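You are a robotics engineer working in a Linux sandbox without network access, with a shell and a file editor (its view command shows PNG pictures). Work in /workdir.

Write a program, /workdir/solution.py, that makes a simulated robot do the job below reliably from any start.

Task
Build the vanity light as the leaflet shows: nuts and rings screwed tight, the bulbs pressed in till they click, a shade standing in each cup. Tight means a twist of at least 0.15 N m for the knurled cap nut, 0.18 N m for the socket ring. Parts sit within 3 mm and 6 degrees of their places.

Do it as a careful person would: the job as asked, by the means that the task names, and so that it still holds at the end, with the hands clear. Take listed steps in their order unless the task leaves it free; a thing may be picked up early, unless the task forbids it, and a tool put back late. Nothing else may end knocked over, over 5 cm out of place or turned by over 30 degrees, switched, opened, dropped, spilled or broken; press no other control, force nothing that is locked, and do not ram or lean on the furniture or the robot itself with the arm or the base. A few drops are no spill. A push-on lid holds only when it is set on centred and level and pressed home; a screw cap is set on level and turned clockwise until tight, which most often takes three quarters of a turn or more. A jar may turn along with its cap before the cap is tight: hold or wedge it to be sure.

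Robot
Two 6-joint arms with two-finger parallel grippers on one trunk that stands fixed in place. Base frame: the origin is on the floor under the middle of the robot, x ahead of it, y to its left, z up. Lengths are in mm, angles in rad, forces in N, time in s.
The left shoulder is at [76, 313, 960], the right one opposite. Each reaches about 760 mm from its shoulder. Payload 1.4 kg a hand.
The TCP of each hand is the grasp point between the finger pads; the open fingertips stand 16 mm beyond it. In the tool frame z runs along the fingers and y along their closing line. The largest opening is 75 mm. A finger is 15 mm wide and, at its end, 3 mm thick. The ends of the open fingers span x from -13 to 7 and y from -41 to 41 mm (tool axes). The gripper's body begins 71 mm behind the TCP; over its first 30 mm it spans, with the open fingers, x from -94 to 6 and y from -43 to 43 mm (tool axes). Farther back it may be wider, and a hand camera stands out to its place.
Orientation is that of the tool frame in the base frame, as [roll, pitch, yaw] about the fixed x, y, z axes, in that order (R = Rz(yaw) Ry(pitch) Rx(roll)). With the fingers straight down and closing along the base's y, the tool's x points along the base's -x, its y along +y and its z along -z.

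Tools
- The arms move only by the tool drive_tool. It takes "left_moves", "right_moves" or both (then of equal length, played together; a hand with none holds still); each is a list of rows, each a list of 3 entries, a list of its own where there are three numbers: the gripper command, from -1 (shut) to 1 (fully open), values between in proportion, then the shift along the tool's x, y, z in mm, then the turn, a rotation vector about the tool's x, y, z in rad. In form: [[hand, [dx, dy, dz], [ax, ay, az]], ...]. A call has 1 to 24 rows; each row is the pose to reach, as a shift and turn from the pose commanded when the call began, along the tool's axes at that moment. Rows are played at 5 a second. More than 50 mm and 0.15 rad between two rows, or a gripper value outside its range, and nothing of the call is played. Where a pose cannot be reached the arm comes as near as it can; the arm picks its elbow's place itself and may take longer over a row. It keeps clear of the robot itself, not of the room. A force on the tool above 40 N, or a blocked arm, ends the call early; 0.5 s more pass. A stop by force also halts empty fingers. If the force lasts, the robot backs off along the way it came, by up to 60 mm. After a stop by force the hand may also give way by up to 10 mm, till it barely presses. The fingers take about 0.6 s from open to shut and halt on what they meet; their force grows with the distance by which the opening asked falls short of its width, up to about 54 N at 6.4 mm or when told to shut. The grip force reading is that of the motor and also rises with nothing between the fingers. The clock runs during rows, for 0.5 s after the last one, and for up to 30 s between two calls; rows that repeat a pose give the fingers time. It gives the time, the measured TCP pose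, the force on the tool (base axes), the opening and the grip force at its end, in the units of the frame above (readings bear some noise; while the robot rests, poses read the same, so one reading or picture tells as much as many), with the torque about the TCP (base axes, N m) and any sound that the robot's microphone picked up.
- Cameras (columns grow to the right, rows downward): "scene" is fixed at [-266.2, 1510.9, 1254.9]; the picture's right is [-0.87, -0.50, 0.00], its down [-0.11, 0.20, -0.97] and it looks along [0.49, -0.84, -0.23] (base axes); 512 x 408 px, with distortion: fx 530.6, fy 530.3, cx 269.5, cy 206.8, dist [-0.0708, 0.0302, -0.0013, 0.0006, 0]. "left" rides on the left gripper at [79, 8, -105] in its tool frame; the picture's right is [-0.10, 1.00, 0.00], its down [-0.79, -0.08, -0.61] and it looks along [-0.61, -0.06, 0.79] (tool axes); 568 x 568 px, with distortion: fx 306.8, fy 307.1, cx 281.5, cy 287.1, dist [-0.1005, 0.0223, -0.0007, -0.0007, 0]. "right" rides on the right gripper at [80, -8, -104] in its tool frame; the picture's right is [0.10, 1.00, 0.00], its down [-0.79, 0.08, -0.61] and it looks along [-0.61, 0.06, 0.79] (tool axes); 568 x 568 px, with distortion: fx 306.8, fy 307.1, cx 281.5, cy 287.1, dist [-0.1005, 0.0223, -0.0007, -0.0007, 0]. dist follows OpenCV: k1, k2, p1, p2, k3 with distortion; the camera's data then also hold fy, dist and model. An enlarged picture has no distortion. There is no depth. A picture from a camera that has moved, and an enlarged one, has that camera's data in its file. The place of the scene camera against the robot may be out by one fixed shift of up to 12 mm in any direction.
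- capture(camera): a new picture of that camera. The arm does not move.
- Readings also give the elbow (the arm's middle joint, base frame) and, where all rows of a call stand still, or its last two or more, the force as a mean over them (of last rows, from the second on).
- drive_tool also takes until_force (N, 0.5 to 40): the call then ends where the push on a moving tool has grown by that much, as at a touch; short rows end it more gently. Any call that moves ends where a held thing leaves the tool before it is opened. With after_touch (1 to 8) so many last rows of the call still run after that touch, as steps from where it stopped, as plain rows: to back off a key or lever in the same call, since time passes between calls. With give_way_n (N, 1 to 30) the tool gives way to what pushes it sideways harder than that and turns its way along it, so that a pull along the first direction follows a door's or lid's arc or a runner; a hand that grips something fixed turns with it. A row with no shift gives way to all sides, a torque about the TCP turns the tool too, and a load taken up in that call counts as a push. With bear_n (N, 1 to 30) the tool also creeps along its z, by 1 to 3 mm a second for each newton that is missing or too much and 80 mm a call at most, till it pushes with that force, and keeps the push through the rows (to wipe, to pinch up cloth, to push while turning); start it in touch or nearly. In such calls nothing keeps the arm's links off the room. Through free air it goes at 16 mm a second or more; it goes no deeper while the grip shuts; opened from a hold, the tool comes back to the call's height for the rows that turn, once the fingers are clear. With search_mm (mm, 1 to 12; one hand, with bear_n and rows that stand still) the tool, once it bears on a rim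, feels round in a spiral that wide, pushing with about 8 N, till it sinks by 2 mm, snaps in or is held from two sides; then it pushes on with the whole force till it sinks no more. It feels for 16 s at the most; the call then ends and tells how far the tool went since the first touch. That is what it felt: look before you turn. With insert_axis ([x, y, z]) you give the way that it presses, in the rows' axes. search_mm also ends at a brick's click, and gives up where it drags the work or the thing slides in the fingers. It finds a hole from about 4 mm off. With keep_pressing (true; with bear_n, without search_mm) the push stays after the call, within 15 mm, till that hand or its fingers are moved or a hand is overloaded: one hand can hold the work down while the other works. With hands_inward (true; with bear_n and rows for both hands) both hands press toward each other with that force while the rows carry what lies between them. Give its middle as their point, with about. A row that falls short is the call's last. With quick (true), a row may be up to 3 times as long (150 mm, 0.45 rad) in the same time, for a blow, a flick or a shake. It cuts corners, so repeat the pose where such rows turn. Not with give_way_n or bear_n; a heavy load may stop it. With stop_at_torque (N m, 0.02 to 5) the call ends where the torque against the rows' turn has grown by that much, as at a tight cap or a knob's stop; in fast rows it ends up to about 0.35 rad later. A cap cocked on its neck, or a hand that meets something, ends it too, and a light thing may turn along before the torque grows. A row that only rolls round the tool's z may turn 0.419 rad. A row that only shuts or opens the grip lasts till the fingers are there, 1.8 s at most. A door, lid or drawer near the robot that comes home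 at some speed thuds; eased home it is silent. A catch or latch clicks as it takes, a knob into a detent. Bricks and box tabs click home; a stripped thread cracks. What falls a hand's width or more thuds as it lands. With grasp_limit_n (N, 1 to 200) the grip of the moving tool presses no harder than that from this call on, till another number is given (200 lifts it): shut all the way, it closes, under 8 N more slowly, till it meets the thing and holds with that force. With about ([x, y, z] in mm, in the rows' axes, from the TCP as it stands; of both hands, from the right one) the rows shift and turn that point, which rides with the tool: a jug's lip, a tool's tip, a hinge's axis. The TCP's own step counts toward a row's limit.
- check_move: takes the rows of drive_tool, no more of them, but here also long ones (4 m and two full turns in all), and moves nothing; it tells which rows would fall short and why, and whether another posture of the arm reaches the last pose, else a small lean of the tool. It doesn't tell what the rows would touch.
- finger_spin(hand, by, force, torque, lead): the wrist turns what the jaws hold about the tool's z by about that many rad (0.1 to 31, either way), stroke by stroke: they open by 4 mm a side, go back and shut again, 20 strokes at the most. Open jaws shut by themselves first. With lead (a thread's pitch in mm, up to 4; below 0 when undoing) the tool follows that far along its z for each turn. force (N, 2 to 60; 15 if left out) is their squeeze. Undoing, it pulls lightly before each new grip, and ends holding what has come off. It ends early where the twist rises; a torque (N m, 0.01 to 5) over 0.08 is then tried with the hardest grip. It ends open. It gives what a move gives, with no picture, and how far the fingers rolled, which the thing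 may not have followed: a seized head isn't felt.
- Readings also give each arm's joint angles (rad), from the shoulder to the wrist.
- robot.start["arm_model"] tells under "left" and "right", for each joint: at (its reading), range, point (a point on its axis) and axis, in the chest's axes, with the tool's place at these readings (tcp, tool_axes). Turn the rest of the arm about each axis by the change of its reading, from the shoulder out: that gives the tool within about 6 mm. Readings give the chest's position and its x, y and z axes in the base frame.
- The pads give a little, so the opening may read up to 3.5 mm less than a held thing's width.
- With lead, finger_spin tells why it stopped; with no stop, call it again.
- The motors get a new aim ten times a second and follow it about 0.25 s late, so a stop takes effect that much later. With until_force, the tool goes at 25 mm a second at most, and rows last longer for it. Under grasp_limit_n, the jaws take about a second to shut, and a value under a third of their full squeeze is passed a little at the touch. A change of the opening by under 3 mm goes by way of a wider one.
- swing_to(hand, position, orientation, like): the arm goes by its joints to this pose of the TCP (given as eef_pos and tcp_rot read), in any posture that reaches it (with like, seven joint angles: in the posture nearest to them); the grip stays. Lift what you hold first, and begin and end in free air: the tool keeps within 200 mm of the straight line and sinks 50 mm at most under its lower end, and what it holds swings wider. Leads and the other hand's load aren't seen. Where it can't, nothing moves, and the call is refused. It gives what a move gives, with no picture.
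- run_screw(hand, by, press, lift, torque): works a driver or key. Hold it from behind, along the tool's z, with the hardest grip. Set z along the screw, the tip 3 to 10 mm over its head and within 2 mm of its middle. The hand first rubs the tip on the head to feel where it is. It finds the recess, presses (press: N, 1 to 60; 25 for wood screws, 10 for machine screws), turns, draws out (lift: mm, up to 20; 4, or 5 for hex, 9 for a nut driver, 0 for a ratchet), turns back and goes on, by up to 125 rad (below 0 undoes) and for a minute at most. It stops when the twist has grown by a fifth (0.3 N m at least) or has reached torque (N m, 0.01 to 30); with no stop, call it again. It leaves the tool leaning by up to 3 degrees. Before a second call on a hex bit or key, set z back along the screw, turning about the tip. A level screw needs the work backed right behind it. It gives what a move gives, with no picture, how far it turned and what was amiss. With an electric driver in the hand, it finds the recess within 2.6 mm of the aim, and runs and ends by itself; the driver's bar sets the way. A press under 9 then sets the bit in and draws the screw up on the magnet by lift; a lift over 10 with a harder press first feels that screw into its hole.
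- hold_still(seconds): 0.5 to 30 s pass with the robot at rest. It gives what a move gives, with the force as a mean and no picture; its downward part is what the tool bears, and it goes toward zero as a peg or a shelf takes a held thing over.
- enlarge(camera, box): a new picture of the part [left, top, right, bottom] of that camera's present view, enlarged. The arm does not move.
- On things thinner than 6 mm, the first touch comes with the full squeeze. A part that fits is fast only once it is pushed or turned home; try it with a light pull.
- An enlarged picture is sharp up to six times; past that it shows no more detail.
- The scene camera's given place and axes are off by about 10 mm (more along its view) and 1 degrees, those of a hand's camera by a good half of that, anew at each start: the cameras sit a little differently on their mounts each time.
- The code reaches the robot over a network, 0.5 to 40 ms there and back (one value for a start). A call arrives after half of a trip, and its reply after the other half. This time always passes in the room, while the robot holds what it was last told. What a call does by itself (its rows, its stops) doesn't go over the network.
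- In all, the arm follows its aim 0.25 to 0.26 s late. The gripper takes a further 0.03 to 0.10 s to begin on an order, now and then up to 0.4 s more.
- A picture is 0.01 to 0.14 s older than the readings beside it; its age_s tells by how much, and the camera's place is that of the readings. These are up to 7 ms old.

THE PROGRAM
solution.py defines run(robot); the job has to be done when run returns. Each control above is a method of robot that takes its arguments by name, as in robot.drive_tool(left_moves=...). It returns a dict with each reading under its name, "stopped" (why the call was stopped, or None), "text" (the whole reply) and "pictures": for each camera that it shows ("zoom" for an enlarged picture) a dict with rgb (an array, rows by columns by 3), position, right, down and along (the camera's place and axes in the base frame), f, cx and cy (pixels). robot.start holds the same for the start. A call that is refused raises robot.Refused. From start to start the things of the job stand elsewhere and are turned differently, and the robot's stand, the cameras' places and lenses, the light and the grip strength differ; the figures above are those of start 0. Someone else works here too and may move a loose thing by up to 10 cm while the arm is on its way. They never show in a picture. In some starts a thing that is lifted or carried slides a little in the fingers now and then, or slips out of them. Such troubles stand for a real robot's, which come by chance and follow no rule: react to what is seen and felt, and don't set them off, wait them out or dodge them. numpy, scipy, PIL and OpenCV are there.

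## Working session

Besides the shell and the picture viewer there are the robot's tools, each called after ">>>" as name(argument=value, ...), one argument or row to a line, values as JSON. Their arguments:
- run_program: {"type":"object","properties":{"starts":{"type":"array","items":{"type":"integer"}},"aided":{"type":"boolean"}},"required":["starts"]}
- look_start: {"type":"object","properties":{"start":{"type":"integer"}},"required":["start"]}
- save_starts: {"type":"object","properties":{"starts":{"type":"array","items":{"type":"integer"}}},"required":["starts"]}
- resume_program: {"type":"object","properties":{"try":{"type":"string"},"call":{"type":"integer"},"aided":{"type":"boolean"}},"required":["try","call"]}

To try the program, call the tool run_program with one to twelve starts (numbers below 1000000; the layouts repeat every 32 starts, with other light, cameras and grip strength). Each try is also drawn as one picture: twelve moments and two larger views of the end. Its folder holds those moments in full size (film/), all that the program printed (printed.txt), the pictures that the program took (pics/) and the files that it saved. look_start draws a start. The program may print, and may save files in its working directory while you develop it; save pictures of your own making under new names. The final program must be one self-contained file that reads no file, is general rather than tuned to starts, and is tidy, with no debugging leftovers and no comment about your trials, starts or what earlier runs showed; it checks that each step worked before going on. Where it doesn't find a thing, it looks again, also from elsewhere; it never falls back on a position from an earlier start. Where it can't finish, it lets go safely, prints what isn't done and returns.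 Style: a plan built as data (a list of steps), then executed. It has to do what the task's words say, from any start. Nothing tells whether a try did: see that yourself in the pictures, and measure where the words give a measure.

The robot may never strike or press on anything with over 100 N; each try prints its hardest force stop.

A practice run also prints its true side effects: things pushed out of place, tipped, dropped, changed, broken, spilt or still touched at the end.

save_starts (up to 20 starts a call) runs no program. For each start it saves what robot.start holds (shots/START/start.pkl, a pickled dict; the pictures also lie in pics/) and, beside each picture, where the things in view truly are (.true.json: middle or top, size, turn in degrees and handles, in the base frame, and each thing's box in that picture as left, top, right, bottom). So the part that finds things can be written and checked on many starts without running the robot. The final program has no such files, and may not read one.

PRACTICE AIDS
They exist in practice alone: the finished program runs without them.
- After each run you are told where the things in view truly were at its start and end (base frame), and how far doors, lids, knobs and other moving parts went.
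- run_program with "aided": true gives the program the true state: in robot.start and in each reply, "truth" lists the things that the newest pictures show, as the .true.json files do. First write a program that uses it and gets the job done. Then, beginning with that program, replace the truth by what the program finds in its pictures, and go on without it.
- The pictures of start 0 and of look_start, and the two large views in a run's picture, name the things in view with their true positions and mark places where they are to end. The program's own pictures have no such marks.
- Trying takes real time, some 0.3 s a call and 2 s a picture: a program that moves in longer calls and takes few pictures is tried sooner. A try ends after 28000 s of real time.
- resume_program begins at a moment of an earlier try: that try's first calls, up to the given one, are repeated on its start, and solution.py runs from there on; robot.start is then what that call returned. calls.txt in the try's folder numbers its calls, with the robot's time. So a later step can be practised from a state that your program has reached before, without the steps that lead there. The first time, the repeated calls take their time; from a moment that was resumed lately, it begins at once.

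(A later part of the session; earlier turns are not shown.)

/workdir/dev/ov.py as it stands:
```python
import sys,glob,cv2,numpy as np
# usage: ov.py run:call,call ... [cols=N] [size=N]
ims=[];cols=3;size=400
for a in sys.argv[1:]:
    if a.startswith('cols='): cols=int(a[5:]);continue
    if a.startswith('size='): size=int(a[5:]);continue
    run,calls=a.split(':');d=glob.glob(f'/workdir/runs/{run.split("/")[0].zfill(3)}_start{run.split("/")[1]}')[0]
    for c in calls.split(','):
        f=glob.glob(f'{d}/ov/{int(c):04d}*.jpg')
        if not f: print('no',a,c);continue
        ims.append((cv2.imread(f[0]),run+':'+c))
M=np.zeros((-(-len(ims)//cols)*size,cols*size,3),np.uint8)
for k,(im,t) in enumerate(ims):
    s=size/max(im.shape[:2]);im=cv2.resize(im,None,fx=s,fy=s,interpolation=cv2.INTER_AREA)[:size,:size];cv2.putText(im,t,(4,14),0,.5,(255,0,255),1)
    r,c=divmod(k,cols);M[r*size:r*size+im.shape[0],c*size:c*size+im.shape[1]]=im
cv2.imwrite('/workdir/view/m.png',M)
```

```bash
cd /workdir/dev; cat src/i_skills.py src/j_plan.py
```

```text
# --------------------------------------------------------------------------
# The worker: looking round, fetching parts and fitting them
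# --------------------------------------------------------------------------

# Places to look at, ahead of and beside the base's middle, with the heading, slant and distance of the look.
LOOKS = np.array([(-60, 0, -0.5, 0.7, 450), (-40, 30, -1.3, 0.5, 380), (-50, 60, 0.1, 0.45, 330),
                  (-20, -20, -0.8, 0.85, 300), (-170, 40, 0.45, 0.25, 330), (-150, 230, 0, 0.25, 340),
                  (70, 260, 0, 0.65, 370), (-70, 260, -1.3, 0.5, 360), (-10, 200, -0.7, 0.45, 330)])
CLOSE_LOOKS = [(-1.2, 0.6), (0.8, 0.6), (-0.2, 0.6), (-0.3, 0.15), (-1.7, 0.4)]
LOOK_SPREAD = np.array([40, 40, 0.35, 0.12, 30])
# The fixtures: where to expect each from the base's middle, its turn, and how far off that may be.
FIXTURES = [('table', (-280, 0, 0), 0, on_table(8, 0.01)),
            ('left leaflet', (55, 195, 0), 0, np.array([12, 12, 0.1, 0.002, 0.04, 0.005])),
            ('right leaflet', (55, -195, 0), 0, np.array([12, 12, 0.1, 0.002, 0.04, 0.005])),
            ('rack', (-90, 0, 0), -np.pi / 2, on_table(10, 0.03))]
GRIP_PLAY = np.array([1.0, 0.1, 1.0, 0.005, 0.03, 0.005])  # how a part can move between the pads
TIGHT_TWIST = 0.32  # N m, about twice what the leaflet asks for
BACK_SWING, MOST_TURNS = 10.0, 15
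SLOT_PLAY = 0.22  # rad that a bulb can turn to either side in its socket, with the give of the pads
# Tries at a mouth: how many times as short of it to begin, how far aside, with which turn and with which push.
TRIES = [(1, 0, 0, 3.2), (1.3, 0, 0.06, 4), (1.2, 1, -0.06, 4), (1.2, -1, 0.12, 4.8), (1.5, 0, -0.12, 4.8), (1, 0, 0, 5.5)]


class Worker:
    def __init__(self, robot, needed):
        """`needed` lists the kind and the place of each part of the lamp."""
        self.scene = Scene(robot)
        self.planner = Planner(self.scene)
        self.scene.base = self.scene.add('base', pose((560, -40, TABLE_HEIGHT), about(UP, -np.pi / 2)), on_table(55, 0.03))
        self.needed, self.mounted, self.fixtures = needed, {}, []
        self.troubles = (Trouble, robot.Refused, np.linalg.LinAlgError)

    def beside_base(self, place, yaw=0.0):
        return self.scene.base.pose() @ pose(rotation=about(UP, np.pi / 2)) @ pose(place, about(UP, yaw))

    def offset(self, part, place):
        """Where a part is from a pose on the base."""
        return (inverse(self.scene.base.pose() @ place) @ part.pose())[:3, 3]

    def report(self, *what):
        pass

    # Getting about

    def park(self, arm):
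        parked = arm.solve(pose((300, 450 * arm.sign, 1020), tool_axes(0, 0.2)))
        if np.abs(arm.joints - parked).max() > 0.1:
            path = self.planner.way(arm, parked)
            if path is None:
                raise Trouble(f'the {arm.side} arm has no clear way out')
            arm.go(path)

    def travel(self, arm, joints):
        self.park(arm.partner)
        path = self.planner.way(arm, joints)
        if path is None:
            raise Trouble(f'the {arm.side} arm has no clear way')
        arm.go(path)

    # Looking

    def look_at(self, arm, target, heading, slant, distance):
        """A picture of a place, which also calibrates the arm on the base; None if that fails."""
        joints = self.planner.viewpoint(arm, target, heading * arm.sign, slant, distance, TABLE_HEIGHT + 160)
        if joints is None or self.planner.way(arm, joints) is None:
            return None
        arm.grip = FULL_OPENING
        self.travel(arm, joints)
        view = arm.picture()
        self.scene.see_fingers(view)
        tries, enough = (2, GOOD_FIT) if arm.calibrated else (30, SURE_FIT)
        arm.calibrated |= self.scene.observe(view, [self.scene.base], 10000, tries, enough).get(self.scene.base, 0) > enough
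        return view if arm.calibrated else None

    def look_round(self, arm, looks):
        """Pictures of places near the base, one after the other."""
        self.park(arm.partner)
        for ahead, aside, *look in looks:
            if view := self.look_at(arm, self.beside_base((ahead, aside * arm.sign, 0))[:3, 3], *look):
                yield view

    def look_closely(self, kind, where):
        """A survey of enlarged pictures of the place where a part may be."""
        survey, (middle, radius) = Survey(self.scene, 0.8), BOUNDS[kind]
        middle = carry(where, middle)
        for arm in sorted(self.scene.arms, key=lambda arm: -arm.sign * middle[1]):
            self.park(arm.partner)
            for heading, slant in CLOSE_LOOKS:
                if self.look_at(arm, middle, heading, slant, 280):
                    survey.keep(arm.close_up(middle, 70 + 2 * radius))
                    if len(survey.views_of_part(kind, where, 3)) == 3:
                        return survey
        return survey

    def find_base(self, looks):
        for arm in self.scene.arms:
            if any(self.look_round(arm, looks)):
                self.fixtures = [self.scene.add(kind, self.beside_base(place, yaw), on_table(1), self.scene.base)
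                                 for kind, place, yaw, _ in FIXTURES]
                self.scene.table = self.fixtures[0]
                return
        raise Trouble('the base is not in sight')

    def take_stock(self, kind=None):
        """Brings the scene up to date; while a part (of this kind) is missing, looks again from other places."""
        for stray in (0, 1, 1.5):
            looks = LOOKS + stray * LOOK_SPREAD * self.scene.random.normal(size=LOOKS.shape)
            if not self.fixtures:
                self.find_base(looks)
            survey = Survey(self.scene)
            for arm in self.scene.arms:
                for view in self.look_round(arm, looks):
                    survey.keep(view)
            if not any(kind in (None, missing) for missing in self.find_parts(survey)):
                return

    def find_parts(self, survey):
        """Keeps the parts that are still where they were and seeks the others; returns the kinds not found."""
        for part in self.scene.loose():
            where, spread = part.pose(), resting_spread(part.kind, part.pose(), 2)
            if not (is_upright(where) and survey.refit(part, where, spread, GOOD_FIT)):
                close = self.look_closely(part.kind, where) if self.scene.may_rest(part) else None
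                if not (close and close.refit(part, where, np.maximum(spread, TUMBLED / 2), CLOSE_FIT)):
                    self.scene.things.remove(part)
        known = Counter(thing.kind for thing in self.scene.things)
        missing = list((Counter(kind for kind, _ in self.needed) - known).elements())
        self.fit_fixtures(survey)
        if 'bar' in missing:
            survey.accept(survey.find_bar(), missing, BAR_FIT)
        survey.find_upright(missing)
        self.fit_fixtures(survey)
        for kind in sorted(set(missing) & set(FOOT_RADIUS)):
            finds = []
            for suspect in survey.suspects(kind):
                finds += self.look_closely(kind, suspect.where).find_near(suspect)
                survey.accept(finds, missing)
                if kind not in missing:
                    break
            survey.accept(finds, missing, CLOSE_FIT)
        self.report('missing', missing)
        return missing

    def fit_fixtures(self, survey):
        for thing, (_, place, yaw, spread) in zip(self.fixtures, FIXTURES):
            survey.refit(thing, self.beside_base(place, yaw), spread, FAIR_FIT)

    def sight_lamp(self, arm):
        """Calibrates an arm on the lamp in its present posture."""
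        view, landmarks = arm.picture(), self.scene.landmarks()
        for cup in landmarks[:-1]:
            cup.loosen(on_table(0.3) * [1, 1, 0, 0, 0, 0])
        if max(self.scene.observe(view, landmarks, tries=3, enough=FAIR_FIT).values(), default=1) < FAIR_FIT:
            arm.doubt()
            self.scene.observe(view, landmarks, 10000, 12)

    def check_around(self, arm, point):
        """Makes sure that the loose parts near a point still stand where they stood."""
        fits = self.scene.observe(arm.picture(), [self.scene.base] + self.scene.loose(), tries=3)
        for part, quality in fits.items():
            if part is not self.scene.base and quality < GOOD_FIT and length(part.middle() - point) < 200:
                self.measure(arm, part, [part], resting_spread(part.kind, part.pose(), 1.5), 0.25)

    def measure(self, arm, part, things, spread, enough=GOOD_FIT, axes=None):
        """Fits a part and some other things in a close view, more widely if the first try fails; a hidden part passes."""
        view = arm.picture() if part.kind == 'bar' else arm.close_up(part.middle(), max(100, 2.6 * part.radius))
        for widening, tries in ((1, 1), (3, 8)):
            part.loosen(widening * np.asarray(spread), axes)
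            fits = self.scene.observe(view, things, tries=tries)
            if fits.get(part, 0) > enough or (part not in fits and tries == 1):
                return view
            things = [part]
        raise Trouble(f'the {part.kind} is not where it should be')

    def inspect(self, arm, play, spin_too=False):
        """Measures the carried part against the base."""
        view = self.measure(arm, arm.held, [*self.scene.landmarks(), arm.held], GRIP_PLAY * play, FAIR_FIT, arm.pose() @ pose(PINCH))
        if spin_too and arm.held.kind == 'bulb':
            self.scene.find_spin(view, arm.held)

    # Taking and leaving

    def settle(self, arm, tool):
        """Takes the pinch the last few millimetres down, without touching what is below."""
        wanted = tool @ pose(PINCH)
        for _ in range(3):
            lowered = arm.trimmed(pose(PINCH), wanted, [9, 9, 0.1, 9, 9, 9], SHOULDER)
            miss = difference(wanted, arm.pose(lowered) @ pose(PINCH))[:3]
            if abs(miss @ tool[:3, 1]) < 2 and abs(miss @ np.cross(tool[:3, 1], UP)) < 1.5:
                break
            arm.steady(arm.trimmed(pose(PINCH), wanted, [0.3, 0.3, 0.1, 0.01, 0.01, 0.02], SHOULDER + SMOOTH_JOINTS))
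        arm.sink((arm.pose() @ pose(PINCH) - wanted)[2, 3])

    def pick(self, arm, part, grasp):
        """Takes a part; returns False instead if a closer look shows it turned otherwise than the grasp assumes."""
        assumed = part.pose()
        hover = arm.solve(raised(assumed @ grasp, HOVER))
        arm.grip = opening_for(part.kind, grasp)
        if np.abs(arm.joints - hover).max() > 0.1:
            self.travel(arm, self.planner.drawn_back(arm, hover, TABLE_HEIGHT + 150, 0)[0])
            self.check_around(arm, part.middle())
        self.travel(arm, hover)
        view = self.measure(arm, part, [part], resting_spread(part.kind, assumed, 1), GOOD_FIT if is_upright(assumed) else FAIR_FIT)
        if part.kind == 'bulb' and not part.examined:
            self.scene.find_spin(view, part)
            part.examined = True
            if length(difference(part.pose(), assumed)[3:]) > 0.15:
                return False
        arm.glide(arm.before_sinking(part.pose() @ grasp, 6))
        self.measure(arm, part, [part], resting_spread(part.kind, part.pose(), 0.5), FAIR_FIT)
        self.settle(arm, part.pose() @ grasp)
        self.report('grasp', difference(part.pose() @ grasp @ pose(PINCH), arm.pose() @ pose(PINCH)))
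        arm.set_grip(0, HANDLING[part.kind].squeeze)
        if abs(arm.opening - width_of(part.kind, grasp) + 1) > 4:
            raise Trouble(f'the fingers missed the {part.kind}')
        part.came_from = part.pose()
        self.take_over(arm, part)
        lifted = raised(arm.pose(), HOVER)
        arm.glide(lifted, 14)
        if (lifted - arm.pose())[2, 3] > 0.6 * HOVER:
            self.let_go(arm, part.came_from, HOVER)
            raise Trouble(f'the {part.kind} does not come up')
        return True

    @staticmethod
    def take_over(arm, part):
        """Notes that a part now rides on the hand, centred between the pads."""
        pinch = arm.pose() @ pose(PINCH)
        gripped = carry(inverse(part.pose()), pinch[:3, 3]) * ([1, 0, 1] if part.kind == 'bar' else UP)
        off_centre = carry(inverse(pinch) @ part.pose(), gripped)[1]
        part.put(shifted(part.pose(), -off_centre * pinch[:3, 1]), [1, 0.3, 1, 0.02, 0.04, 0.03], arm, pinch)
        arm.held = part

    def let_go(self, arm, where, rise):
        """Opens the hand from a part that comes to rest at this pose, and draws it up."""
        part, arm.held = arm.held, None
        opening = opening_for(part.kind, inverse(part.anchor))
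        part.put(where, on_table(1, 0.02), self.scene.base)
        part.examined = False
        arm.release(opening)
        arm.glide(raised(arm.pose(), rise), 14)

    def set_down(self, arm, placing=None):
        """Leaves the carried part on a free spot, if possible on one from which it can go to its place."""
        part = arm.held
        options = [(20 * DETOUR, part.came_from)]
        placing = 0 * GRASPS[part.kind][0][..., 0, 0] if placing is None else placing
        for spot, _, onward in self.planner.stopovers(part, part.came_from, placing):
            cost, spin = self.planner.best_spin(arm, spot)
            options.append((cost + onward, spot @ spin))
        spot = min(options, key=lambda option: option[0])[1]
        self.travel(arm, arm.solve(shifted(spot, 25 * UP) @ inverse(part.anchor)))
        self.scene.observe(arm.picture(), [self.scene.base] + [other for other in self.scene.loose() if other is not part])
        self.inspect(arm, 2)
        arm.glide(arm.before_sinking(spot @ inverse(part.anchor), 6))
        self.settle(arm, shifted(spot, -UP) @ inverse(part.anchor))
        self.let_go(arm, shifted(spot, (part.pose() - spot)[:3, 3] * [1, 1, 0]), HOVER)

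    def move_aside(self, part):
        """Takes a part to a free spot, by its ends if no usual grasp reaches it; says if it could."""
        placing = self.planner.placing(part.kind, dict(self.needed)[part.kind])
        for _ in range(2):
            cost, arm, grasp = self.planner.detour(part, placing)
            if not np.isfinite(cost):
                cost, arm, grasp = self.planner.endwise(part)
            self.report('detour', cost, grasp[2, 1], part)
            if np.isfinite(cost) and self.pick(arm, part, grasp):
                self.inspect(arm, 2, True)
                self.set_down(arm, placing)
                return True
        return False

    def get_at(self, part):
        """Brings a hemmed-in part into the open, or else takes one of its neighbours away."""
        gaps = {other: length(other.middle() - part.middle()) - other.radius for other in self.scene.loose()}
        if not any(self.move_aside(other) for other in sorted(gaps, key=lambda other: (other is not part, gaps[other])) if gaps[other] < 70):
            raise Trouble(f'the {part.kind} cannot be reached')

    def make_room(self, *_):
        """Moves aside each part that the growing lamp would hem in."""
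        for part in self.planner.hemmed_in([key for key in self.needed if key not in self.mounted]):
< truncated lines 283-295 >
...r.best_spin(arm, *self.planner.placement(kind, x))
                if cost + 1.5 * flatness(kind, inverse(part.anchor)) < DETOUR:
                    return arm, spin
                self.set_down(arm, self.planner.placing(kind, x))
        raise Trouble(f'no grasp suits the {kind}')

    # Fitting

    def over(self, arm, place, height):
        """The tool pose that holds the carried part this high over a pose on the base."""
        return shifted(self.scene.base.pose() @ place, height * UP) @ inverse(arm.held.anchor)

    def aimed(self, arm, place):
        """Joints near the present ones that put the carried part at a pose on the base."""
        turns = {'bar': [0.004, 0.02, 0.001], 'bulb': [0.02, 0.02, 0.01]}.get(arm.held.kind, [0.02, 0.02, 0.05])
        return arm.trimmed(arm.held.anchor, self.scene.base.pose() @ place, [0.1] * 3 + turns, SHOULDER + SMOOTH_JOINTS)

    def upright(self, arm, place):
        """Joints that hold the carried part upright at the level of a pose on the base, over where it now is."""
        return arm.solve(self.over(arm, place @ pose(self.offset(arm.held, place) * [1, 1, 0]), 0))

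    def enter(self, arm, mouth):
        """Slants the carried part so that its low edge drops in, drags it till it catches, and rights it."""
        part, fit = arm.held, FITS[arm.held.kind]
        facing = (inverse(self.scene.base.pose()) @ arm.pose() @ arm.camera.anchor)[:3, 2] * [1, 1, 0]
        facing = unit({'bar': LEFT, 'bulb': np.sign(facing)}.get(part.kind, facing))
        way = facing * np.sign(fit.short)
        for short, aside, yaw, push in TRIES:
            start = mouth[:3, 3] - short * fit.short * facing + aside * np.cross(facing, UP)
            axes = about(np.cross(facing, UP), fit.slant) @ about(UP, yaw * (part.kind == 'bulb')) @ mouth[:3, :3]
            arm.glide(arm.before_sinking(self.over(arm, pose(start, axes), 0), 8), 8)
            self.inspect(arm, 0.7)
            arm.drag(self.aimed(arm, pose(start - UP, axes)), self.scene.base.pose()[:3, :3] @ way, short * abs(fit.short) + fit.beyond, push)
            self.report('dragged', short, difference(part.pose(), self.scene.base.pose() @ mouth), arm.reply[arm.side + '_contact_force'])
            if length(self.offset(part, mouth)[:2]) < 8:
                depth = np.clip(self.offset(part, mouth)[2], -9, -5)
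                turned = shifted(mouth, depth * UP) @ pose(rotation=about(UP, yaw * (part.kind == 'bulb')))
                arm.wriggle(self.upright(arm, turned), push / 2)
                self.report('righted', difference(part.pose(), self.scene.base.pose() @ mouth))
                self.inspect(arm, [0.7, 0.7, 0.7, 0.7, 1.5, 0.7])
                self.report('entered', difference(part.pose(), self.scene.base.pose() @ mouth), arm.camera.pose()[:3, 2])
                offset = self.offset(part, mouth)
                if fit.rest - fit.mouth - 4 < offset[2] < -2.7 and length(offset[:2]) < fit.astray:
                    return
            arm.glide(shifted(arm.pose(), (9 - min(self.offset(part, mouth)[2], 0)) * UP), 6)
        raise Trouble(f'the {part.kind} did not go on')

    def lower(self, arm, place):
        """Works the carried part down as far as the fingers can follow; let go there, it slides home."""
        heights = np.arange(0, 25, 2.0)
        joints = arm.solve(np.array([self.over(arm, place, height) for height in heights]))
        gaps = np.minimum(*(self.scene.clearance(arm, joints, opening) for opening in (arm.opening, opening_for(arm.held.kind))))
        lowest, before = max(heights[gaps < 2] + 2, default=0), np.inf
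        for _ in range(12):
            height = self.offset(arm.held, place)[2]
            stuck = height > before - 4
            self.report('lowered', lowest, self.offset(arm.held, place))
            if height < lowest + (9 if stuck else 3.5):
                return
            if stuck:
                arm.glide(self.over(arm, place, height + 6), 6)
                self.inspect(arm, 2)
            arm.wriggle(arm.solve(self.over(arm, place, max(height - 15, lowest - 1))))
            before = height
        raise Trouble(f'the {arm.held.kind} is stuck on its way down')

    def press_home(self, arm, place):
        """Pushes the carried part in, ever harder and leaning it either way, till it clicks."""
        forward = unit(np.cross((inverse(self.scene.base.pose()) @ arm.pose())[:3, 1], UP))
        for force, shift in ((4, 0), (6, 0), (7, 2.5), (7, -2.5), (8, 5), (8, -5)):
            if arm.held.clicked:
                return
            arm.wriggle(arm.solve(self.over(arm, shifted(place, shift * forward), 0)), force)
            self.report('home', force, self.offset(arm.held, place), arm.reply[arm.side + '_contact_force'])
        if not arm.held.clicked:
            raise Trouble(f'the {arm.held.kind} did not click')

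    def straighten(self, arm):
        """Turns a seated bulb, lightly held, against one side of its slot and then back to the middle."""
        axis = pose(arm.held.pose()[:3, 3])
        angles = SLOT_PLAY * np.add.outer([1, 0, -1, -1, -1, -0.5, 0], [0, 1, -1])
        tools = axis @ pose(rotation=about(UP, angles)) @ inverse(axis) @ arm.pose()
        costs = self.planner.costs(arm, tools, arm.opening)
        self.report('turns', costs)
        if np.isfinite(costs).any():
            with suppress(Slip):
                arm.set_grip(0, 9)
                arm.follow(arm.solve(tools[:, costs.argmin()]))

    def in_place(self, part, x, lowest, highest):
        """Whether a part stands upright at its place, with its foot between two heights; a bulb must have clicked."""
        where = inverse(self.scene.base.pose()) @ part.pose()
        play = 5 if part.kind == 'bulb' else 2.5
        self.report('seat', where[:3, 3] - [x, 0, lowest], part)
        return (length(where[:2, 3] - [x, 0]) < 3.5 and lowest - play < where[2, 3] < highest + play and where[2, 2] > 0.99
                and (part.clicked or part.kind != 'bulb'))

    def check_seat(self, arm, part, x, lowest, highest):
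        """Looks at a part on the lamp, and counts it as mounted only if it is in place."""
        part.fitted = False
        self.mounted.pop((part.kind, x), None)
        self.sight_lamp(arm)
        spread = [0.5, 0.5, 1.5 + (highest - lowest) / 3, 0.01, 0.01, 0.005]
        self.measure(arm, part, [*self.scene.landmarks(), part], spread, FAIR_FIT)
        if not self.in_place(part, x, lowest, highest):
            raise Trouble(f'the {part.kind} does not sit in its place')
        self.note_mounted(part, x, lowest, highest)

    def note_mounted(self, part, x, lowest, highest):
        """Takes a part to stand upright at its place, within the play that it has there."""
        along, across, height = self.offset(part, pose((x, 0, 0)))
        foot = np.clip([x + along, across, height], [x - 0.8, -0.8, lowest], [x + 0.8, 0.8, highest])
        spread = [0.6, 0.6, 0.2 + (highest - lowest) / 4, 0.003, 0.003, 0.003]
        part.put(self.scene.base.pose() @ pose(foot), spread, self.scene.base)
        part.fitted, self.mounted[part.kind, x] = True, part

    def put_on(self, kind, x):
        fit = FITS[kind]
        for part in self.scene.loose():
            if part.kind == kind and self.in_place(part, x, fit.seat, fit.rest):
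                return self.note_mounted(part, x, fit.seat, fit.rest)
        for part in self.scene.loose():
            offset = self.offset(part, pose((x, 0, PAN_TOP)))
            if offset[2] > 0 and length(offset[:2]) < 30 + part.radius:
                self.move_aside(part)
        arm, spin = self.fetch(kind, x)
        part = arm.held
        clear, mouth, rest = (pose((x, 0, height)) @ spin for height in fit[:3])
        self.travel(arm, arm.solve(self.over(arm, clear, 18)))
        self.sight_lamp(arm)
        self.inspect(arm, 2, True)
        if fit.clear > fit.mouth:
            arm.glide(self.over(arm, mouth, 22))
        part.clicked = False
        self.enter(arm, mouth)
        if kind == 'bulb':
            self.press_home(arm, rest)
            self.straighten(arm)
        else:
            self.lower(arm, rest)
        self.let_go(arm, self.scene.base.pose() @ rest, fit.clear + 12 - fit.rest)
        self.check_seat(arm, part, x, fit.rest, fit.rest)

    def screw_tight(self, kind, x):
        if (kind, x) not in self.mounted:
            self.put_on(kind, x)
        part, fit, screwing = self.mounted[kind, x], FITS[kind], SCREWING[kind]
        arm, tools = self.planner.stroke(kind, x)
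        arm.grip = screwing.apart
        self.travel(arm, arm.solve(raised(self.scene.base.pose() @ tools[0], HOVER)))
        self.check_seat(arm, part, x, fit.seat, fit.rest + 1.5)
        tools = self.scene.base.pose() @ tools
        arm.glide(raised(tools[0], BACK_SWING))
        arm.follow(spaced(arm.solve(raised(tools, BACK_SWING)), 44))
        idle, lift, stroke = arm.twist(), 0.0, STROKE_STEP * (len(tools) - 1)
        self.report('stroke', arm.side, stroke, idle, arm.pose()[2, :3])
        for _ in np.arange(0, MOST_TURNS * 2 * np.pi, stroke):
            lift = np.clip(lift + 0.7 * self.swing_back(arm, tools, lift, screwing.apart), -6, 6)
            twist = arm.turn_shut(arm.solve(tools), screwing.shut) - idle
            self.report('turned', _ + stroke, twist, arm.opening, arm.reply[arm.side + '_finger_force'], lift, ((arm.pose() - tools[-1]) @ pose(PINCH))[:3, 3])
            if twist > 0.13:
                self.swing_back(arm, tools, lift, screwing.apart)
                if self.tighten(arm, arm.solve(tools), idle):
                    break
        else:
            raise Trouble(f'the {kind} turns without getting tight')
        arm.release(screwing.apart)
        self.swing_back(arm, tools, BACK_SWING, screwing.apart)
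        arm.glide(raised(arm.pose(), HOVER - BACK_SWING), 14)
        part.put(self.scene.base.pose() @ pose((x, 0, fit.seat)), [0.3, 0.3, 1, 0, 0, 0], self.scene.base)
        self.check_seat(arm, part, x, fit.seat, fit.seat)

    def swing_back(self, arm, tools, lift, opening):
        """Takes the open hand in an arc back to the start of a stroke; returns how much too low it ends."""
        arc = arm.solve(raised(tools, BACK_SWING))
        way_back = spaced([arm.joints, *arc[:np.argmin(length(arc - arm.joints)) + 1][::-1]], 46)
        descent = np.linspace(arc[0], arm.solve(raised(tools[0], lift)), 4)
        arm.release(opening, [*way_back, *descent[1:], descent[-1]])
        self.report('back', ((arm.pose() - tools[0]) @ pose(PINCH))[:3, 3])
        if ((arm.pose() - tools[0]) @ pose(PINCH))[2, 3] > max(lift, 0) + 8:  # a finger stands on the part
            arm.glide(raised(tools[0], 2 * BACK_SWING))
            arm.glide(raised(tools[0], lift), 6)
        return ((tools[0] - arm.pose()) @ pose(PINCH))[2, 3]

    def tighten(self, arm, path, idle):
        """One stroke in small steps with the hardest grip; says if the twist got high enough."""
        try:
            arm.set_grip(0, 200)
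            for joints in spaced(path, 10):
                arm.follow([joints])
                self.report('tighten', arm.twist() - idle)
                if arm.twist() - idle > TIGHT_TWIST:
                    return True
        except Slip:
            pass
        return False

    # Getting out of trouble

    def rise(self, arm):
        height = TABLE_HEIGHT + 150 + (arm.held.radius if arm.held else 0)
        if arm.pose()[2, 3] < height:
            arm.go([self.planner.drawn_back(arm, arm.joints, z, 0)[0] for z in np.linspace(arm.pose()[2, 3], height, 6)], 14)

    def lifts(self, arm):
        """Whether the part in a hand is still there and comes up with it."""
        with suppress(Trouble):
            if arm.opening > width_of(arm.held.kind, inverse(arm.held.anchor)) - 5:
                self.rise(arm)
                return True
        return False

    def withdraw(self, arm):
        """Frees a hand and parks it; what it holds is set down on the table, or left where it sticks."""
        if arm.held and not self.lifts(arm):
            part, arm.held = arm.held, None
            part.put(part.pose(), on_table(1), self.scene.base)
        if arm.held:
            self.set_down(arm)
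        elif arm.grip < arm.opening - 1:
            arm.release(arm.opening + 12)
        self.rise(arm)
        self.park(arm)

    def stand_clear(self, arm):
        """Frees a hand for good; a part that cannot be taken away is left where it is."""
        for _ in range(3):
            try:
                return self.withdraw(arm)
            except self.troubles as trouble:
                print(f'stand clear: {trouble}')
        arm.release(FULL_OPENING)

    def carry_out(self, step):
        """Does one step; after trouble it frees the hands, looks round and tries again, if possible in another way."""
        for arm in self.scene.arms:
            arm.mishaps = arm.mishaps[:0]
        for attempt in range(ATTEMPTS):
            try:
                if attempt:
                    for arm in sorted(self.scene.arms, key=lambda arm: abs(arm.pose()[1, 3])):
                        self.withdraw(arm)
                if attempt or not self.fixtures:
                    self.take_stock(step.kind)
                step.action(self, step.kind, step.place)
                return True
            except self.troubles as trouble:
                print(f'{describe(step)}: {trouble}')
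                for arm in self.scene.arms:
                    arm.mishaps = np.vstack([arm.mishaps, arm.joints])
        return False


# --------------------------------------------------------------------------
# The job, in the leaflet's order. A place is measured along the base from its middle.
# --------------------------------------------------------------------------

Step = namedtuple('Step', 'action kind place')

LAMPS = (0.0, -110.0, 110.0)
ATTEMPTS = 5
PLAN = [
    Step(Worker.make_room, None, None),
    Step(Worker.put_on, 'bar', 0.0),
    *(Step(action, 'nut', x) for x in STUDS for action in (Worker.put_on, Worker.screw_tight)),
    *(Step(Worker.put_on, 'sleeve', x) for x in LAMPS),
    *(Step(Worker.put_on, 'cup', x) for x in LAMPS),
    *(Step(action, 'ring', x) for x in LAMPS for action in (Worker.put_on, Worker.screw_tight)),
    *(Step(Worker.put_on, 'bulb', x) for x in LAMPS),
    *(Step(Worker.put_on, 'shade', x) for x in LAMPS),
]


def describe(step):
    return step.action.__name__.replace('_', ' ') + (f' the {step.kind} at {step.place:+.0f} mm' if step.kind else '')


def run(robot):
    worker = Worker(robot, list(dict.fromkeys((step.kind, step.place) for step in PLAN if step.kind)))
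    steps = list(PLAN)
    while steps and worker.carry_out(steps[0]):
        steps.pop(0)
    for arm in worker.scene.arms:
        worker.stand_clear(arm)
    print('Not done: ' + '; '.join(map(describe, steps)) if steps else 'The lamp is built.')
```

```bash
cd /workdir/dev; sed -n 280,298p src/i_skills.py; ./lg 41 96 0 400 | head -120 | cut -c1-200
```

```text
    def make_room(self, *_):
        """Moves aside each part that the growing lamp would hem in."""
        for part in self.planner.hemmed_in([key for key in self.needed if key not in self.mounted]):
            self.move_aside(part)

    def fetch(self, kind, x):
        """Takes a part in such a way that it can go to its place; returns the arm and the part's turn there."""
        places = [x] + [other for key, other in self.needed if key == kind and other != x and (kind, other) not in self.mounted]
        for _ in range(8):
            part, (cost, arm, grasp) = self.planner.choose(kind, places)
            self.report('choice', arm.side, cost, np.degrees(np.arctan2(-grasp[2, 0], -grasp[2, 2])), grasp[:3, 3])
            if not np.isfinite(cost):
                self.get_at(part)
            elif self.pick(arm, part, grasp):
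                self.inspect(arm, 2, True)
                cost, spin = self.planner.best_spin(arm, *self.planner.placement(kind, x))
                if cost + 1.5 * flatness(kind, inverse(part.anchor)) < DETOUR:
                    return arm, spin
                self.set_down(arm, self.planner.placing(kind, x))
 0 0.0 take_stock 
 0 0.0 find_base 
 1 1.5 mv r 3 at [300 -448 1023] asked [-65 -70 -65 -50 106 69] err [10 -21 10 -10 -6 -6] [0.2 2.2 3.1] lag [-14 -6 -29 -5 17 17] F [0.6 1.6 -2.5] w 75.00
 2 5.7 mv l 16 at [361 29 1010] asked [-1447 150 -234 -406 119 909] err [4 -0 8 -9 -2 -4] [1.2 0.6 -1.8] lag [-8 21 -27 -6 13 15] F [-3.4 3.8 -3.5] w 75.00
 3 5.7 see l wide bas0.67
 4 7.5 mv l 3 at [390 88 1013] asked [182 -54 74 -34 -93 -160] err [1 -0 2 -7 5 1] [1.7 0.4 0.1] lag [3 -27 11 -8 -16 -12] F [3.7 -2.9 2.1] w 75.00
 5 7.5 see l wide bas0.69
 6 10.2 mv l 8 at [501 141 966] asked [286 454 -488 228 -371 -886] err [-1 4 -2 -2 3 6] [0.6 -0.5 -1.1] lag [6 17 -17 17 -14 -17] F [-7.4 2.4 -2.9] w 75.00
 7 10.2 see l wide bas0.73
 8 13.9 mv l 13 at [477 67 931] asked [-245 31 81 -126 557 1408] err [4 6 -4 -8 -4 -5] [2.8 0.1 -1.3] lag [-9 15 17 -7 15 16] F [0.1 -0.1 1.9] w 75.00
 9 13.9 see l wide bas0.70
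 10 17.1 mv l 10 at [477 82 923] asked [104 -261 521 -547 -442 -897] err [-1 -3 1 1 3 0] [-0.2 0.3 0.9] lag [5 -24 12 -16 -14 -11] F [4.8 -3.3 0.4] w 75.00
 11 17.1 see l wide bas0.72
 12 21.0 mv l 14 at [398 44 943] asked [-191 206 -490 804 381 1364] err [2 1 -5 6 -0 -3] [0.2 0.9 1.1] lag [-7 20 -14 9 11 14] F [-5.3 4.7 -1.7] w 75.00
 13 21.0 see l wide bas0.69
 14 23.5 mv l 7 at [439 242 955] asked [486 -11 -1 67 -159 -933] err [-1 -6 0 6 2 7] [-1.5 0 2.3] lag [5 -21 -19 9 -13 -18] F [-0.7 0.2 -2.4] w 75.00
 15 23.5 see l wide bas0.72
 16 25.6 mv l 5 at [559 271 961] asked [78 105 -172 -339 15 -89] err [-1 -13 15 -6 -0 -2] [-1.6 -0.5 1.7] lag [6 34 -34 -9 11 -9] F [-7.6 -0.3 -2.6] w 75.00
 17 25.6 see l wide bas0.70
 18 29.1 mv l 12 at [485 328 964] asked [143 -77 81 344 -293 -1272] err [-3 -11 16 -4 -1 7] [-2.6 -1.9 0.3] lag [8 -16 -3 19 -10 -18] F [6.9 0.7 0.9] w 75.00
 19 29.1 see l wide bas0.60
 20 31.4 mv l 6 at [525 256 931] asked [-146 22 106 -351 42 614] err [3 4 -1 -4 -2 -3] [1.2 1.3 -1.3] lag [-8 17 14 -11 13 14] F [0.2 -0.1 3.1] w 75.00
 21 31.4 see l wide bas0.67
 22 34.4 mv l 10 at [297 448 1022] asked [600 -573 403 325 131 70] err [-1 -14 7 3 5 -2] [-2.9 -1.1 2 ] lag [6 -13 6 12 6 13] F [2.6 1.3 2.3] w 75.00
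 23 38.2 mv r 14 at [389 -47 1010] asked [1204 247 -184 -343 -184 -677] err [3 13 -12 2 -0 3] [1.3 2.6 -1.6] lag [1 8 -7 -17 -11 -14] F [-3.7 -2.6 -2.9] w 75.00
 24 38.2 see r wide bas0.69
 25 41.0 mv r 8 at [498 -102 972] asked [-291 399 -448 194 401 867] err [-0 14 -24 13 -6 -7] [1.9 -0.3 0 ] lag [-4 7 5 2 17 18] F [-8.1 -2.0 -3.1] w 75.00
 26 41.0 see r wide bas0.76
 27 44.7 mv r 13 at [473 -23 941] asked [232 101 -37 -41 -540 -1382] err [1 -2 -8 -4 4 2] [1.7 2.3 3.3] lag [4 23 -11 -11 -15 -13] F [-5.6 -4.5 -1.6] w 75.00
 28 44.7 see r wide bas0.72
 29 47.8 mv r 10 at [470 -46 924] asked [-99 -336 684 -655 416 906] err [-2 2 2 -1 4 -2] [-0.4 -0.3 -1.6] lag [-3 -29 11 -14 7 13] F [5.2 3.2 0.0] w 75.00
 30 47.8 see r wide bas0.73
 31 51.5 mv r 13 at [395 -5 948] asked [184 288 -654 881 -329 -1217] err [-2 -1 1 0 1 9] [0.2 -1 0.4] lag [6 22 -20 15 -12 -20] F [-6.0 -5.9 -3.1] w 75.00
 32 51.5 see r wide bas0.69
 33 54.0 mv r 7 at [404 -203 955] asked [-428 -399 586 -260 108 721] err [-4 -8 13 -12 -2 -3] [0.3 -1.7 -0.3] lag [-0 -19 0 -3 13 14] F [5.6 1.0 1.8] w 75.00
 34 54.0 see r wide bas0.68
 35 56.4 mv r 6 at [558 -233 970] asked [-123 373 -571 -56 -11 138] err [0 9 -33 11 -5 -2] [3.8 -0.1 5.2] lag [-5 12 14 -26 -6 13] F [-7.5 0.1 -2.4] w 75.00
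 36 56.4 see r wide bas0.68
 37 59.9 mv r 12 at [476 -293 967] asked [-142 -152 213 271 328 1264] err [3 3 1 8 -1 -7] [-2.4 1.1 -1.5] lag [-8 -30 12 7 12 18] F [7.7 0.2 1.8] w 75.00
 38 59.9 see r wide bas0.58
 39 62.2 mv r 6 at [514 -219 935] asked [147 40 72 -343 -59 -610] err [-0 7 -0 4 0 6] [-0.7 -0.4 -3.1] lag [5 14 13 -19 -11 -17] F [-2.9 -0.7 1.5] w 75.00
 40 62.2 see r wide bas0.61
 40 62.2 BAR [('0.74' array([375. 42. 740]) array([0.02 -0  1 ]))]
 40 62.2 FALLEN? nut
 40 62.2 look_closely nut 
 41 94.3 mv r 7 at [363 -320 911] asked [-282 -498 765 -30 181 793] err [-6 3 -7 -1 -2 1] [2 -2.4 0.9] lag [1 -30 20 -14 13 10] F [3.8 -0.3 1.1] w 75.00
 42 94.3 see r wide bas0.57
 44 99.5 mv r 20 at [369 -249 911] asked [364 -16 27 -120 -713 -2308] err [-2 -10 6 -10 2 6] [0.7 -0.1 1.5] lag [6 -17 7 -5 -13 -17] F [4.4 0.0 0.7] w 75.00
 45 99.5 see r wide bas0.79
 47 102.9 mv r 11 at [347 -280 912] asked [-172 -170 189 -185 388 1124] err [6 -10 1 -4 -1 -7] [0.9 1.9 2.5] lag [-10 -17 12 -11 12 18] F [4.2 -0.1 0.9] w 75.00
 48 102.9 see r wide bas0.63
 49 102.9 FALLEN? ('suspect' 'nut' '0.64' array([387. -285. 751]) array([-0.12 0.18 0.98]))
 49 102.9 FOUND 0.61 [388 -285 750] [-0 -0 1] True 3
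 49 102.9 FOUND 0.59 [388 -286 750] [-0.06 -0.05 1 ] True 3
 49 102.9 >> missing [] 
 49 102.9 scene ['base(585,15,740)' 'bar(375,41,739)' 'shade(514,-199,740)' 'shade(376,-214,740)' 'shade(483,-289,740)' 'cup(557,296,739)' 'cup(431,270,739)' 'cup(724,305,739)' 'ring(514,151,739)' 'sl
 49 102.9 STEP 0 make room
 49 102.9 CHECKPOINT step 0 cpu 48
 49 102.9 STEP 1 put on the bar at +0 mm
 49 102.9 CHECKPOINT step 1 cpu 54
 49 102.9 >> seat [-25.07 -210.64 -30.15] TRUE [-210 25] foot 0 tilt 0 yaw -90 BEL [-210.4 26.1] -0.3
 49 102.9 fetch bar 0.0
 49 102.9 >> choice left 14.25 11.46 [2.57 -0 19.57] 
 49 102.9 pick left bar(375,41,739) 
 50 112.9 mv r 7 at [300 -453 1017] asked [-598 145 -596 681 44 400] err [-11 8 1 -5 3 8] [-0.1 -3.3 -2.4] lag [6 13 -20 20 8 3] F [-3.5 2.9 -3.1] w 75.00
 51 117.0 mv l 16 at [381 41 889] asked [-1227 531 -177 -301 -80 -339] err [2 12 -15 -6 -4 -4] [4.2 -3.1 -1 ] lag [-6 9 -4 -9 -7 -7] F [-4.3 3.0 0.0] w 72.20
 51 117.0 check_around left 
 52 117.0 see l wide bas0.74 sha0.64 sha0.62 sle0.68 rin0.62 nut0.91 bul0.54 bul0.45 bul0.55 bar0.79
 53 119.1 mv l 4 at [380 44 799] asked [-4 106 203 -300 4 6] err [4 12 -18 7 2 -5] [3.6 -0.3 -0.8] lag [-9 9 31 -22 9 16] F [0.0 0.2 1.9] w 72.20
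 54 119.1 see l wide bar0.80
 55 121.2 mv l 5 at [379 43 764] asked [-6 54 63 -133 2 9] err [1 4 -4 0 0 -3] [1 -0.2 -0.7] lag [-5 17 17 -15 11 14] F [-0.1 0.0 1.2] w 72.20
 56 121.2 see l wide bar0.73
 58 126.1 mv l 3 at [375 45 760] asked [0 14 0 0 0 0] err [1 -2 1 -1 -1 -0] [0.2 -0.2 0.5] lag [-1 23 -4 1 1 0] F [-2.1 2.3 2.3] w 72.20
 58 126.1 >> grasp [-0.73 -0.84 -0.56 -0.14 -0.16 -0.03] 
 59 127.6 grip l (0 50) 55.40 53.70
 60 129.3 mv l 4 at [377 45 801] asked [2 -78 -45 123 -0 -2] err [3 3 -8 8 -2 -3] [1.2 0.4 0.8] lag [1 -38 -16 7 2 -8] F [-0.6 0.2 -4.3] w 55.40
 61 129.3 see l wide bas0.75 bar0.75
 61 129.3 set_down left 
 62 131.6 mv l 4 at [320 -33 786] asked [-224 54 -31 -72 35 226] err [-4 1 -4 -5 -2 1] [-0.2 -3.4 0.5] lag [0 11 -20 -11 13 10] F [-3.9 4.6 -1.2] w 55.40
 63 131.6 see l wide sha0.73 rin0.74
 64 131.6 see l wide bar0.67
 65 133.7 mv l 4 at [321 -33 768] asked [5 35 28 -66 -1 -1] err [0 -7 7 -7 -4 -5] [-0 -0.8 1.4] lag [4 19 1 -9 -6 -6] F [-0.8 0.0 0.3] w 55.40
 66 135.0 mv l 3 at [319 -31 762] asked [0 21 0 0 0 0] err [-2 -5 -1 0 2 1] [0.5 -1.2 2.4] lag [2 17 -7 -1 -2 -1] F [-1.4 1.6 1.0] w 55.40
 68 136.9 let_go left 40.0
 70 139.8 mv l 4 at [320 -29 800] asked [2 -77 -44 120 -0 -2] err [1 2 -3 7 -1 -7] [0.1 1.2 -0.1] lag [3 -29 -16 8 1 -4] F [-1.2 0.2 -2.4] w 72.50
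 70 139.8 >> choice left 6.54 22.92 [4.04 2.65 7.11] 
 70 139.8 pick left bar(318,-33,740) 
 71 142.0 mv l 6 at [301 -29 892] asked [-132 -469 430 -362 241 23] err [1 -6 -0 0 -2 5] [0.1 -0.2 2 ] lag [-6 -21 13 -15 13 6] F [2.9 -3.4 1.2] w 72.50
 71 142.0 check_around left 
 72 142.0 see l wide bas0.69 sha0.74 sha0.76 sha0.53 rin0.71 rin0.35 bul0.57 bul0.52 bar0.73
 73 144.3 mv l 5 at [300 -28 784] asked [-3 250 164 -408 3 -4] err [1 1 -1 7 0 -4] [-0.1 1.2 -0.5] lag [-5 20 14 -22 11 -7] F [0.3 -0.2 3.3] w 72.50
 74 144.3 see l wide bar0.73
 75 146.3 mv l 5 at [318 -34 753] asked [34 121 -21 -123 -21 -36] err [-1 5 -3 -8 0 -2] [0.7 -1.6 -0.7] lag [5 16 -16 -7 -11 -9] F [-3.2 2.6 1.9] w 72.50
 76 146.3 see l wide bar0.74
 78 151.3 mv l 3 at [316 -29 746] asked [0 13 0 0 0 0] err [-1 3 -0 -0 0 -0] [-0.5 0.3 -1.1] lag [1 18 -3 0 -0 0] F [-0.6 2.4 2.6] w 72.50
 78 151.3 >> grasp [0.12 -0.28 1.1 -0.1 0.02 -0.01] 
 79 152.7 grip l (0 50) 53.60 53.70
 80 154.4 mv l 4 at [302 -28 784] asked [-37 -135 22 117 19 31] err [0 -5 6 1 -0 4] [-0.9 1.6 0.1] lag [-5 -31 1 -3 18 4] F [2.4 -3.5 -3.2] w 53.60
 81 154.4 see l wide bas0.62 bar0.62
 82 158.0 mv l 13 at [584 23 856] asked [534 463 -1155 686 -283 -462] err [7 -13 23 -9 -4 -1] [-0.6 4 0.2] lag [-2 21 -18 -26 -6 -13] F [-0.2 0.8 -0.6] w 53.60
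 83 158.0 see l wide 
 84 158.0 see l wide bar0.65
 84 158.0 enter left 
 85 160.6 mv l 7 at [582 20 843] asked [-27 -76 242 -271 62 -12] err [3 7 -4 4 3 -4] [0.8 2.1 -2.8] lag [-7 -47 8 -43 11 -11] F [8.4 -3.7 -2.6] w 53.60
 86 160.6 see l wide bas0.39 bar0.65
 88 169.6 >> dragged 1 [-3.28 2.29 -4.43 1.66 -5.93 -0.75] [-14.2 4.1 8.9] 
 89 173.1 >> righted [-4.64 1.77 0.52 1.52 -0.61 -0.72] 
 90 173.1 see l wide bar0.03
 90 173.1 see l wide bar0.14
 90 173.1 TROUBLE in enter the bar is not where it should be
 90 173.1 PRINT put on the bar at +0 mm: the bar is not where it should be
 90 173.1 withdraw left
 92 176.3 mv l 5 at [577 20 889] asked [0 -40 -131 171 -0 -0] err [-2 -7 19 -11 1 0] [-1.9 -0.3 -1.4] lag [2 -20 -38 26 -1 -0] F [0.0 0.0 -2.0] w 36.80
 93 180.8 mv l 18 at [296 449 1024] asked [1065 -835 601 630 39 589] err [3 -18 4 8 4 -1] [-4.3 -0.8 3.6] lag [1 -9 9 7 7 12] F [3.7 1.2 2.4] w 36.80
 93 180.8 withdraw right
 93 180.8 take_stock bar
 94 184.4 mv l 13 at [383 83 1010] asked [-1134 137 -65 -392 138 615] err [-8 8 -0 1 1 9] [-1.7 -2.9 -2.9] lag [3 13 -19 -16 10 2] F [-3.3 4.1 -3.4] w 74.90
 95 184.4 see l wide bas0.64
 96 187.4 mv l 8 at [497 139 968] asked [292 446 -482 215 -369 -884] err [4 0 -7 8 -1 0] [0.2 1.8 1.6] lag [0 21 -12 7 -10 -11] F [-7.3 1.6 -3.0] w 74.90
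 97 187.4 see l wide bas0.70
```

```bash
cd /workdir/dev; ls /workdir/runs/041_start96/ov | head -80 | tr '\n' ' '; grep -a -E "^ *(8[2-9]|9[0-3]) " /workdir/runs/041_start96/log.txt | cut -c1-330; sed -n 82,95p /workdir/runs/041_start96/calls.txt | cut -c1-250; python3 ov.py 41/96:81,83,86,90 size=500 cols=2
```

```text
0003.jpg 0005.jpg 0007.jpg 0009.jpg 0011.jpg 0013.jpg 0015.jpg 0017.jpg 0019.jpg 0021.jpg 0024.jpg 0026.jpg 0028.jpg 0030.jpg 0032.jpg 0034.jpg 0036.jpg 0038.jpg 0040.jpg 0042.jpg 0045.jpg 0048.jpg 0052.jpg 0054.jpg 0056.jpg 0061.jpg 0063.jpg 0064.jpg 0072.jpg 0074.jpg 0076.jpg 0081.jpg 0083.jpg 0084.jpg 0086.jpg 0090.jpg 0095.jpg 0097.jpg 0099.jpg 0101.jpg 0103.jpg 0105.jpg 0107.jpg 0109.jpg 0111.jpg 0114.jpg 0116.jpg 0118.jpg 0120.jpg 0122.jpg 0124.jpg 0126.jpg 0128.jpg 0130.jpg 0133.jpg 0136.jpg 0139.jpg 0142.jpg 0144.jpg 0146.jpg 0151.jpg 0153.jpg 0154.jpg 0161.jpg 0163.jpg 0167.jpg 0169.jpg 0171.jpg 0173.jpg 0175.jpg 0177.jpg 0179.jpg 0181.jpg 0183.jpg 0186.jpg 0188.jpg 0190.jpg 0192.jpg 0194.jpg 0196.jpg   82  158.0   mv l 13 at [ 584.   23.  856.] asked [  534.   463. -1155.   686.  -283.  -462.] err [  7. -13.  23.  -9.  -4.  -1.] [-0.6  4.   0.2] lag [ -2.  21. -18. -26.  -6. -13.] F [-0.2, 0.8, -0.6] w 53.60
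  83  158.0   see l wide 
  84  158.0   see l wide bar0.65
  84  158.0 enter left 
  85  160.6   mv l 7 at [ 582.   20.  843.] asked [ -27.  -76.  242. -271.   62.  -12.] err [ 3.  7. -4.  4.  3. -4.] [ 0.8  2.1 -2.8] lag [ -7. -47.   8. -43.  11. -11.] F [8.4, -3.7, -2.6] w 53.60
  86  160.6   see l wide bas0.39 bar0.65
  88  169.6   >> dragged 1 [-3.28  2.29 -4.43  1.66 -5.93 -0.75] [-14.2, 4.1, 8.9] 
  89  173.1   >> righted [-4.64  1.77  0.52  1.52 -0.61 -0.72] 
  90  173.1   see l wide bar0.03
  90  173.1   see l wide bar0.14
  90  173.1 TROUBLE in enter the bar is not where it should be
  90  173.1 PRINT put on the bar at +0 mm: the bar is not where it should be
  90  173.1 withdraw left
  92  176.3   mv l 5 at [ 577.   20.  889.] asked [   0.  -40. -131.  171.   -0.   -0.] err [ -2.  -7.  19. -11.   1.   0.] [-1.9 -0.3 -1.4] lag [  2. -20. -38.  26.  -1.  -0.] F [0.0, 0.0, -2.0] w 36.80
  93  180.8   mv l 18 at [  296.   449.  1024.] asked [1065. -835.  601.  630.   39.  589.] err [  3. -18.   4.   8.   4.  -1.] [-4.3 -0.8  3.6] lag [ 1. -9.  9.  7.  7. 12.] F [3.7, 1.2, 2.4] w 36.80
  93  180.8 withdraw right
  93  180.8 take_stock bar
82 158.0 s drive_tool
83 158.1 s capture
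84 158.1 s capture
85 160.6 s drive_tool
86 160.6 s capture
87 164.3 s drive_tool
88 169.6 s drive_tool
89 173.1 s drive_tool
90 173.1 s capture
91 174.6 s drive_tool
92 176.3 s drive_tool
93 180.8 s drive_tool
94 184.4 s drive_tool
95 184.4 s capture
```

View /workdir/dev/view/m.png

```text
The path /workdir/dev/view/m.png does not exist. Please provide a valid path.
```

```bash
cd /workdir/dev; cat ov.py | head -30; ls /workdir/view | head
```

```text
import sys,glob,cv2,numpy as np
# usage: ov.py run:call,call ... [cols=N] [size=N]
ims=[];cols=3;size=400
for a in sys.argv[1:]:
    if a.startswith('cols='): cols=int(a[5:]);continue
    if a.startswith('size='): size=int(a[5:]);continue
    run,calls=a.split(':');d=glob.glob(f'/workdir/runs/{run.split("/")[0].zfill(3)}_start{run.split("/")[1]}')[0]
    for c in calls.split(','):
        f=glob.glob(f'{d}/ov/{int(c):04d}*.jpg')
        if not f: print('no',a,c);continue
        ims.append((cv2.imread(f[0]),run+':'+c))
M=np.zeros((-(-len(ims)//cols)*size,cols*size,3),np.uint8)
for k,(im,t) in enumerate(ims):
    s=size/max(im.shape[:2]);im=cv2.resize(im,None,fx=s,fy=s,interpolation=cv2.INTER_AREA)[:size,:size];cv2.putText(im,t,(4,14),0,.5,(255,0,255),1)
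    r,c=divmod(k,cols);M[r*size:r*size+im.shape[0],c*size:c*size+im.shape[1]]=im
cv2.imwrite('/workdir/view/m.png',M)
g14.png
g15.png
g2.png
g8.png
m.png
m2.png
```

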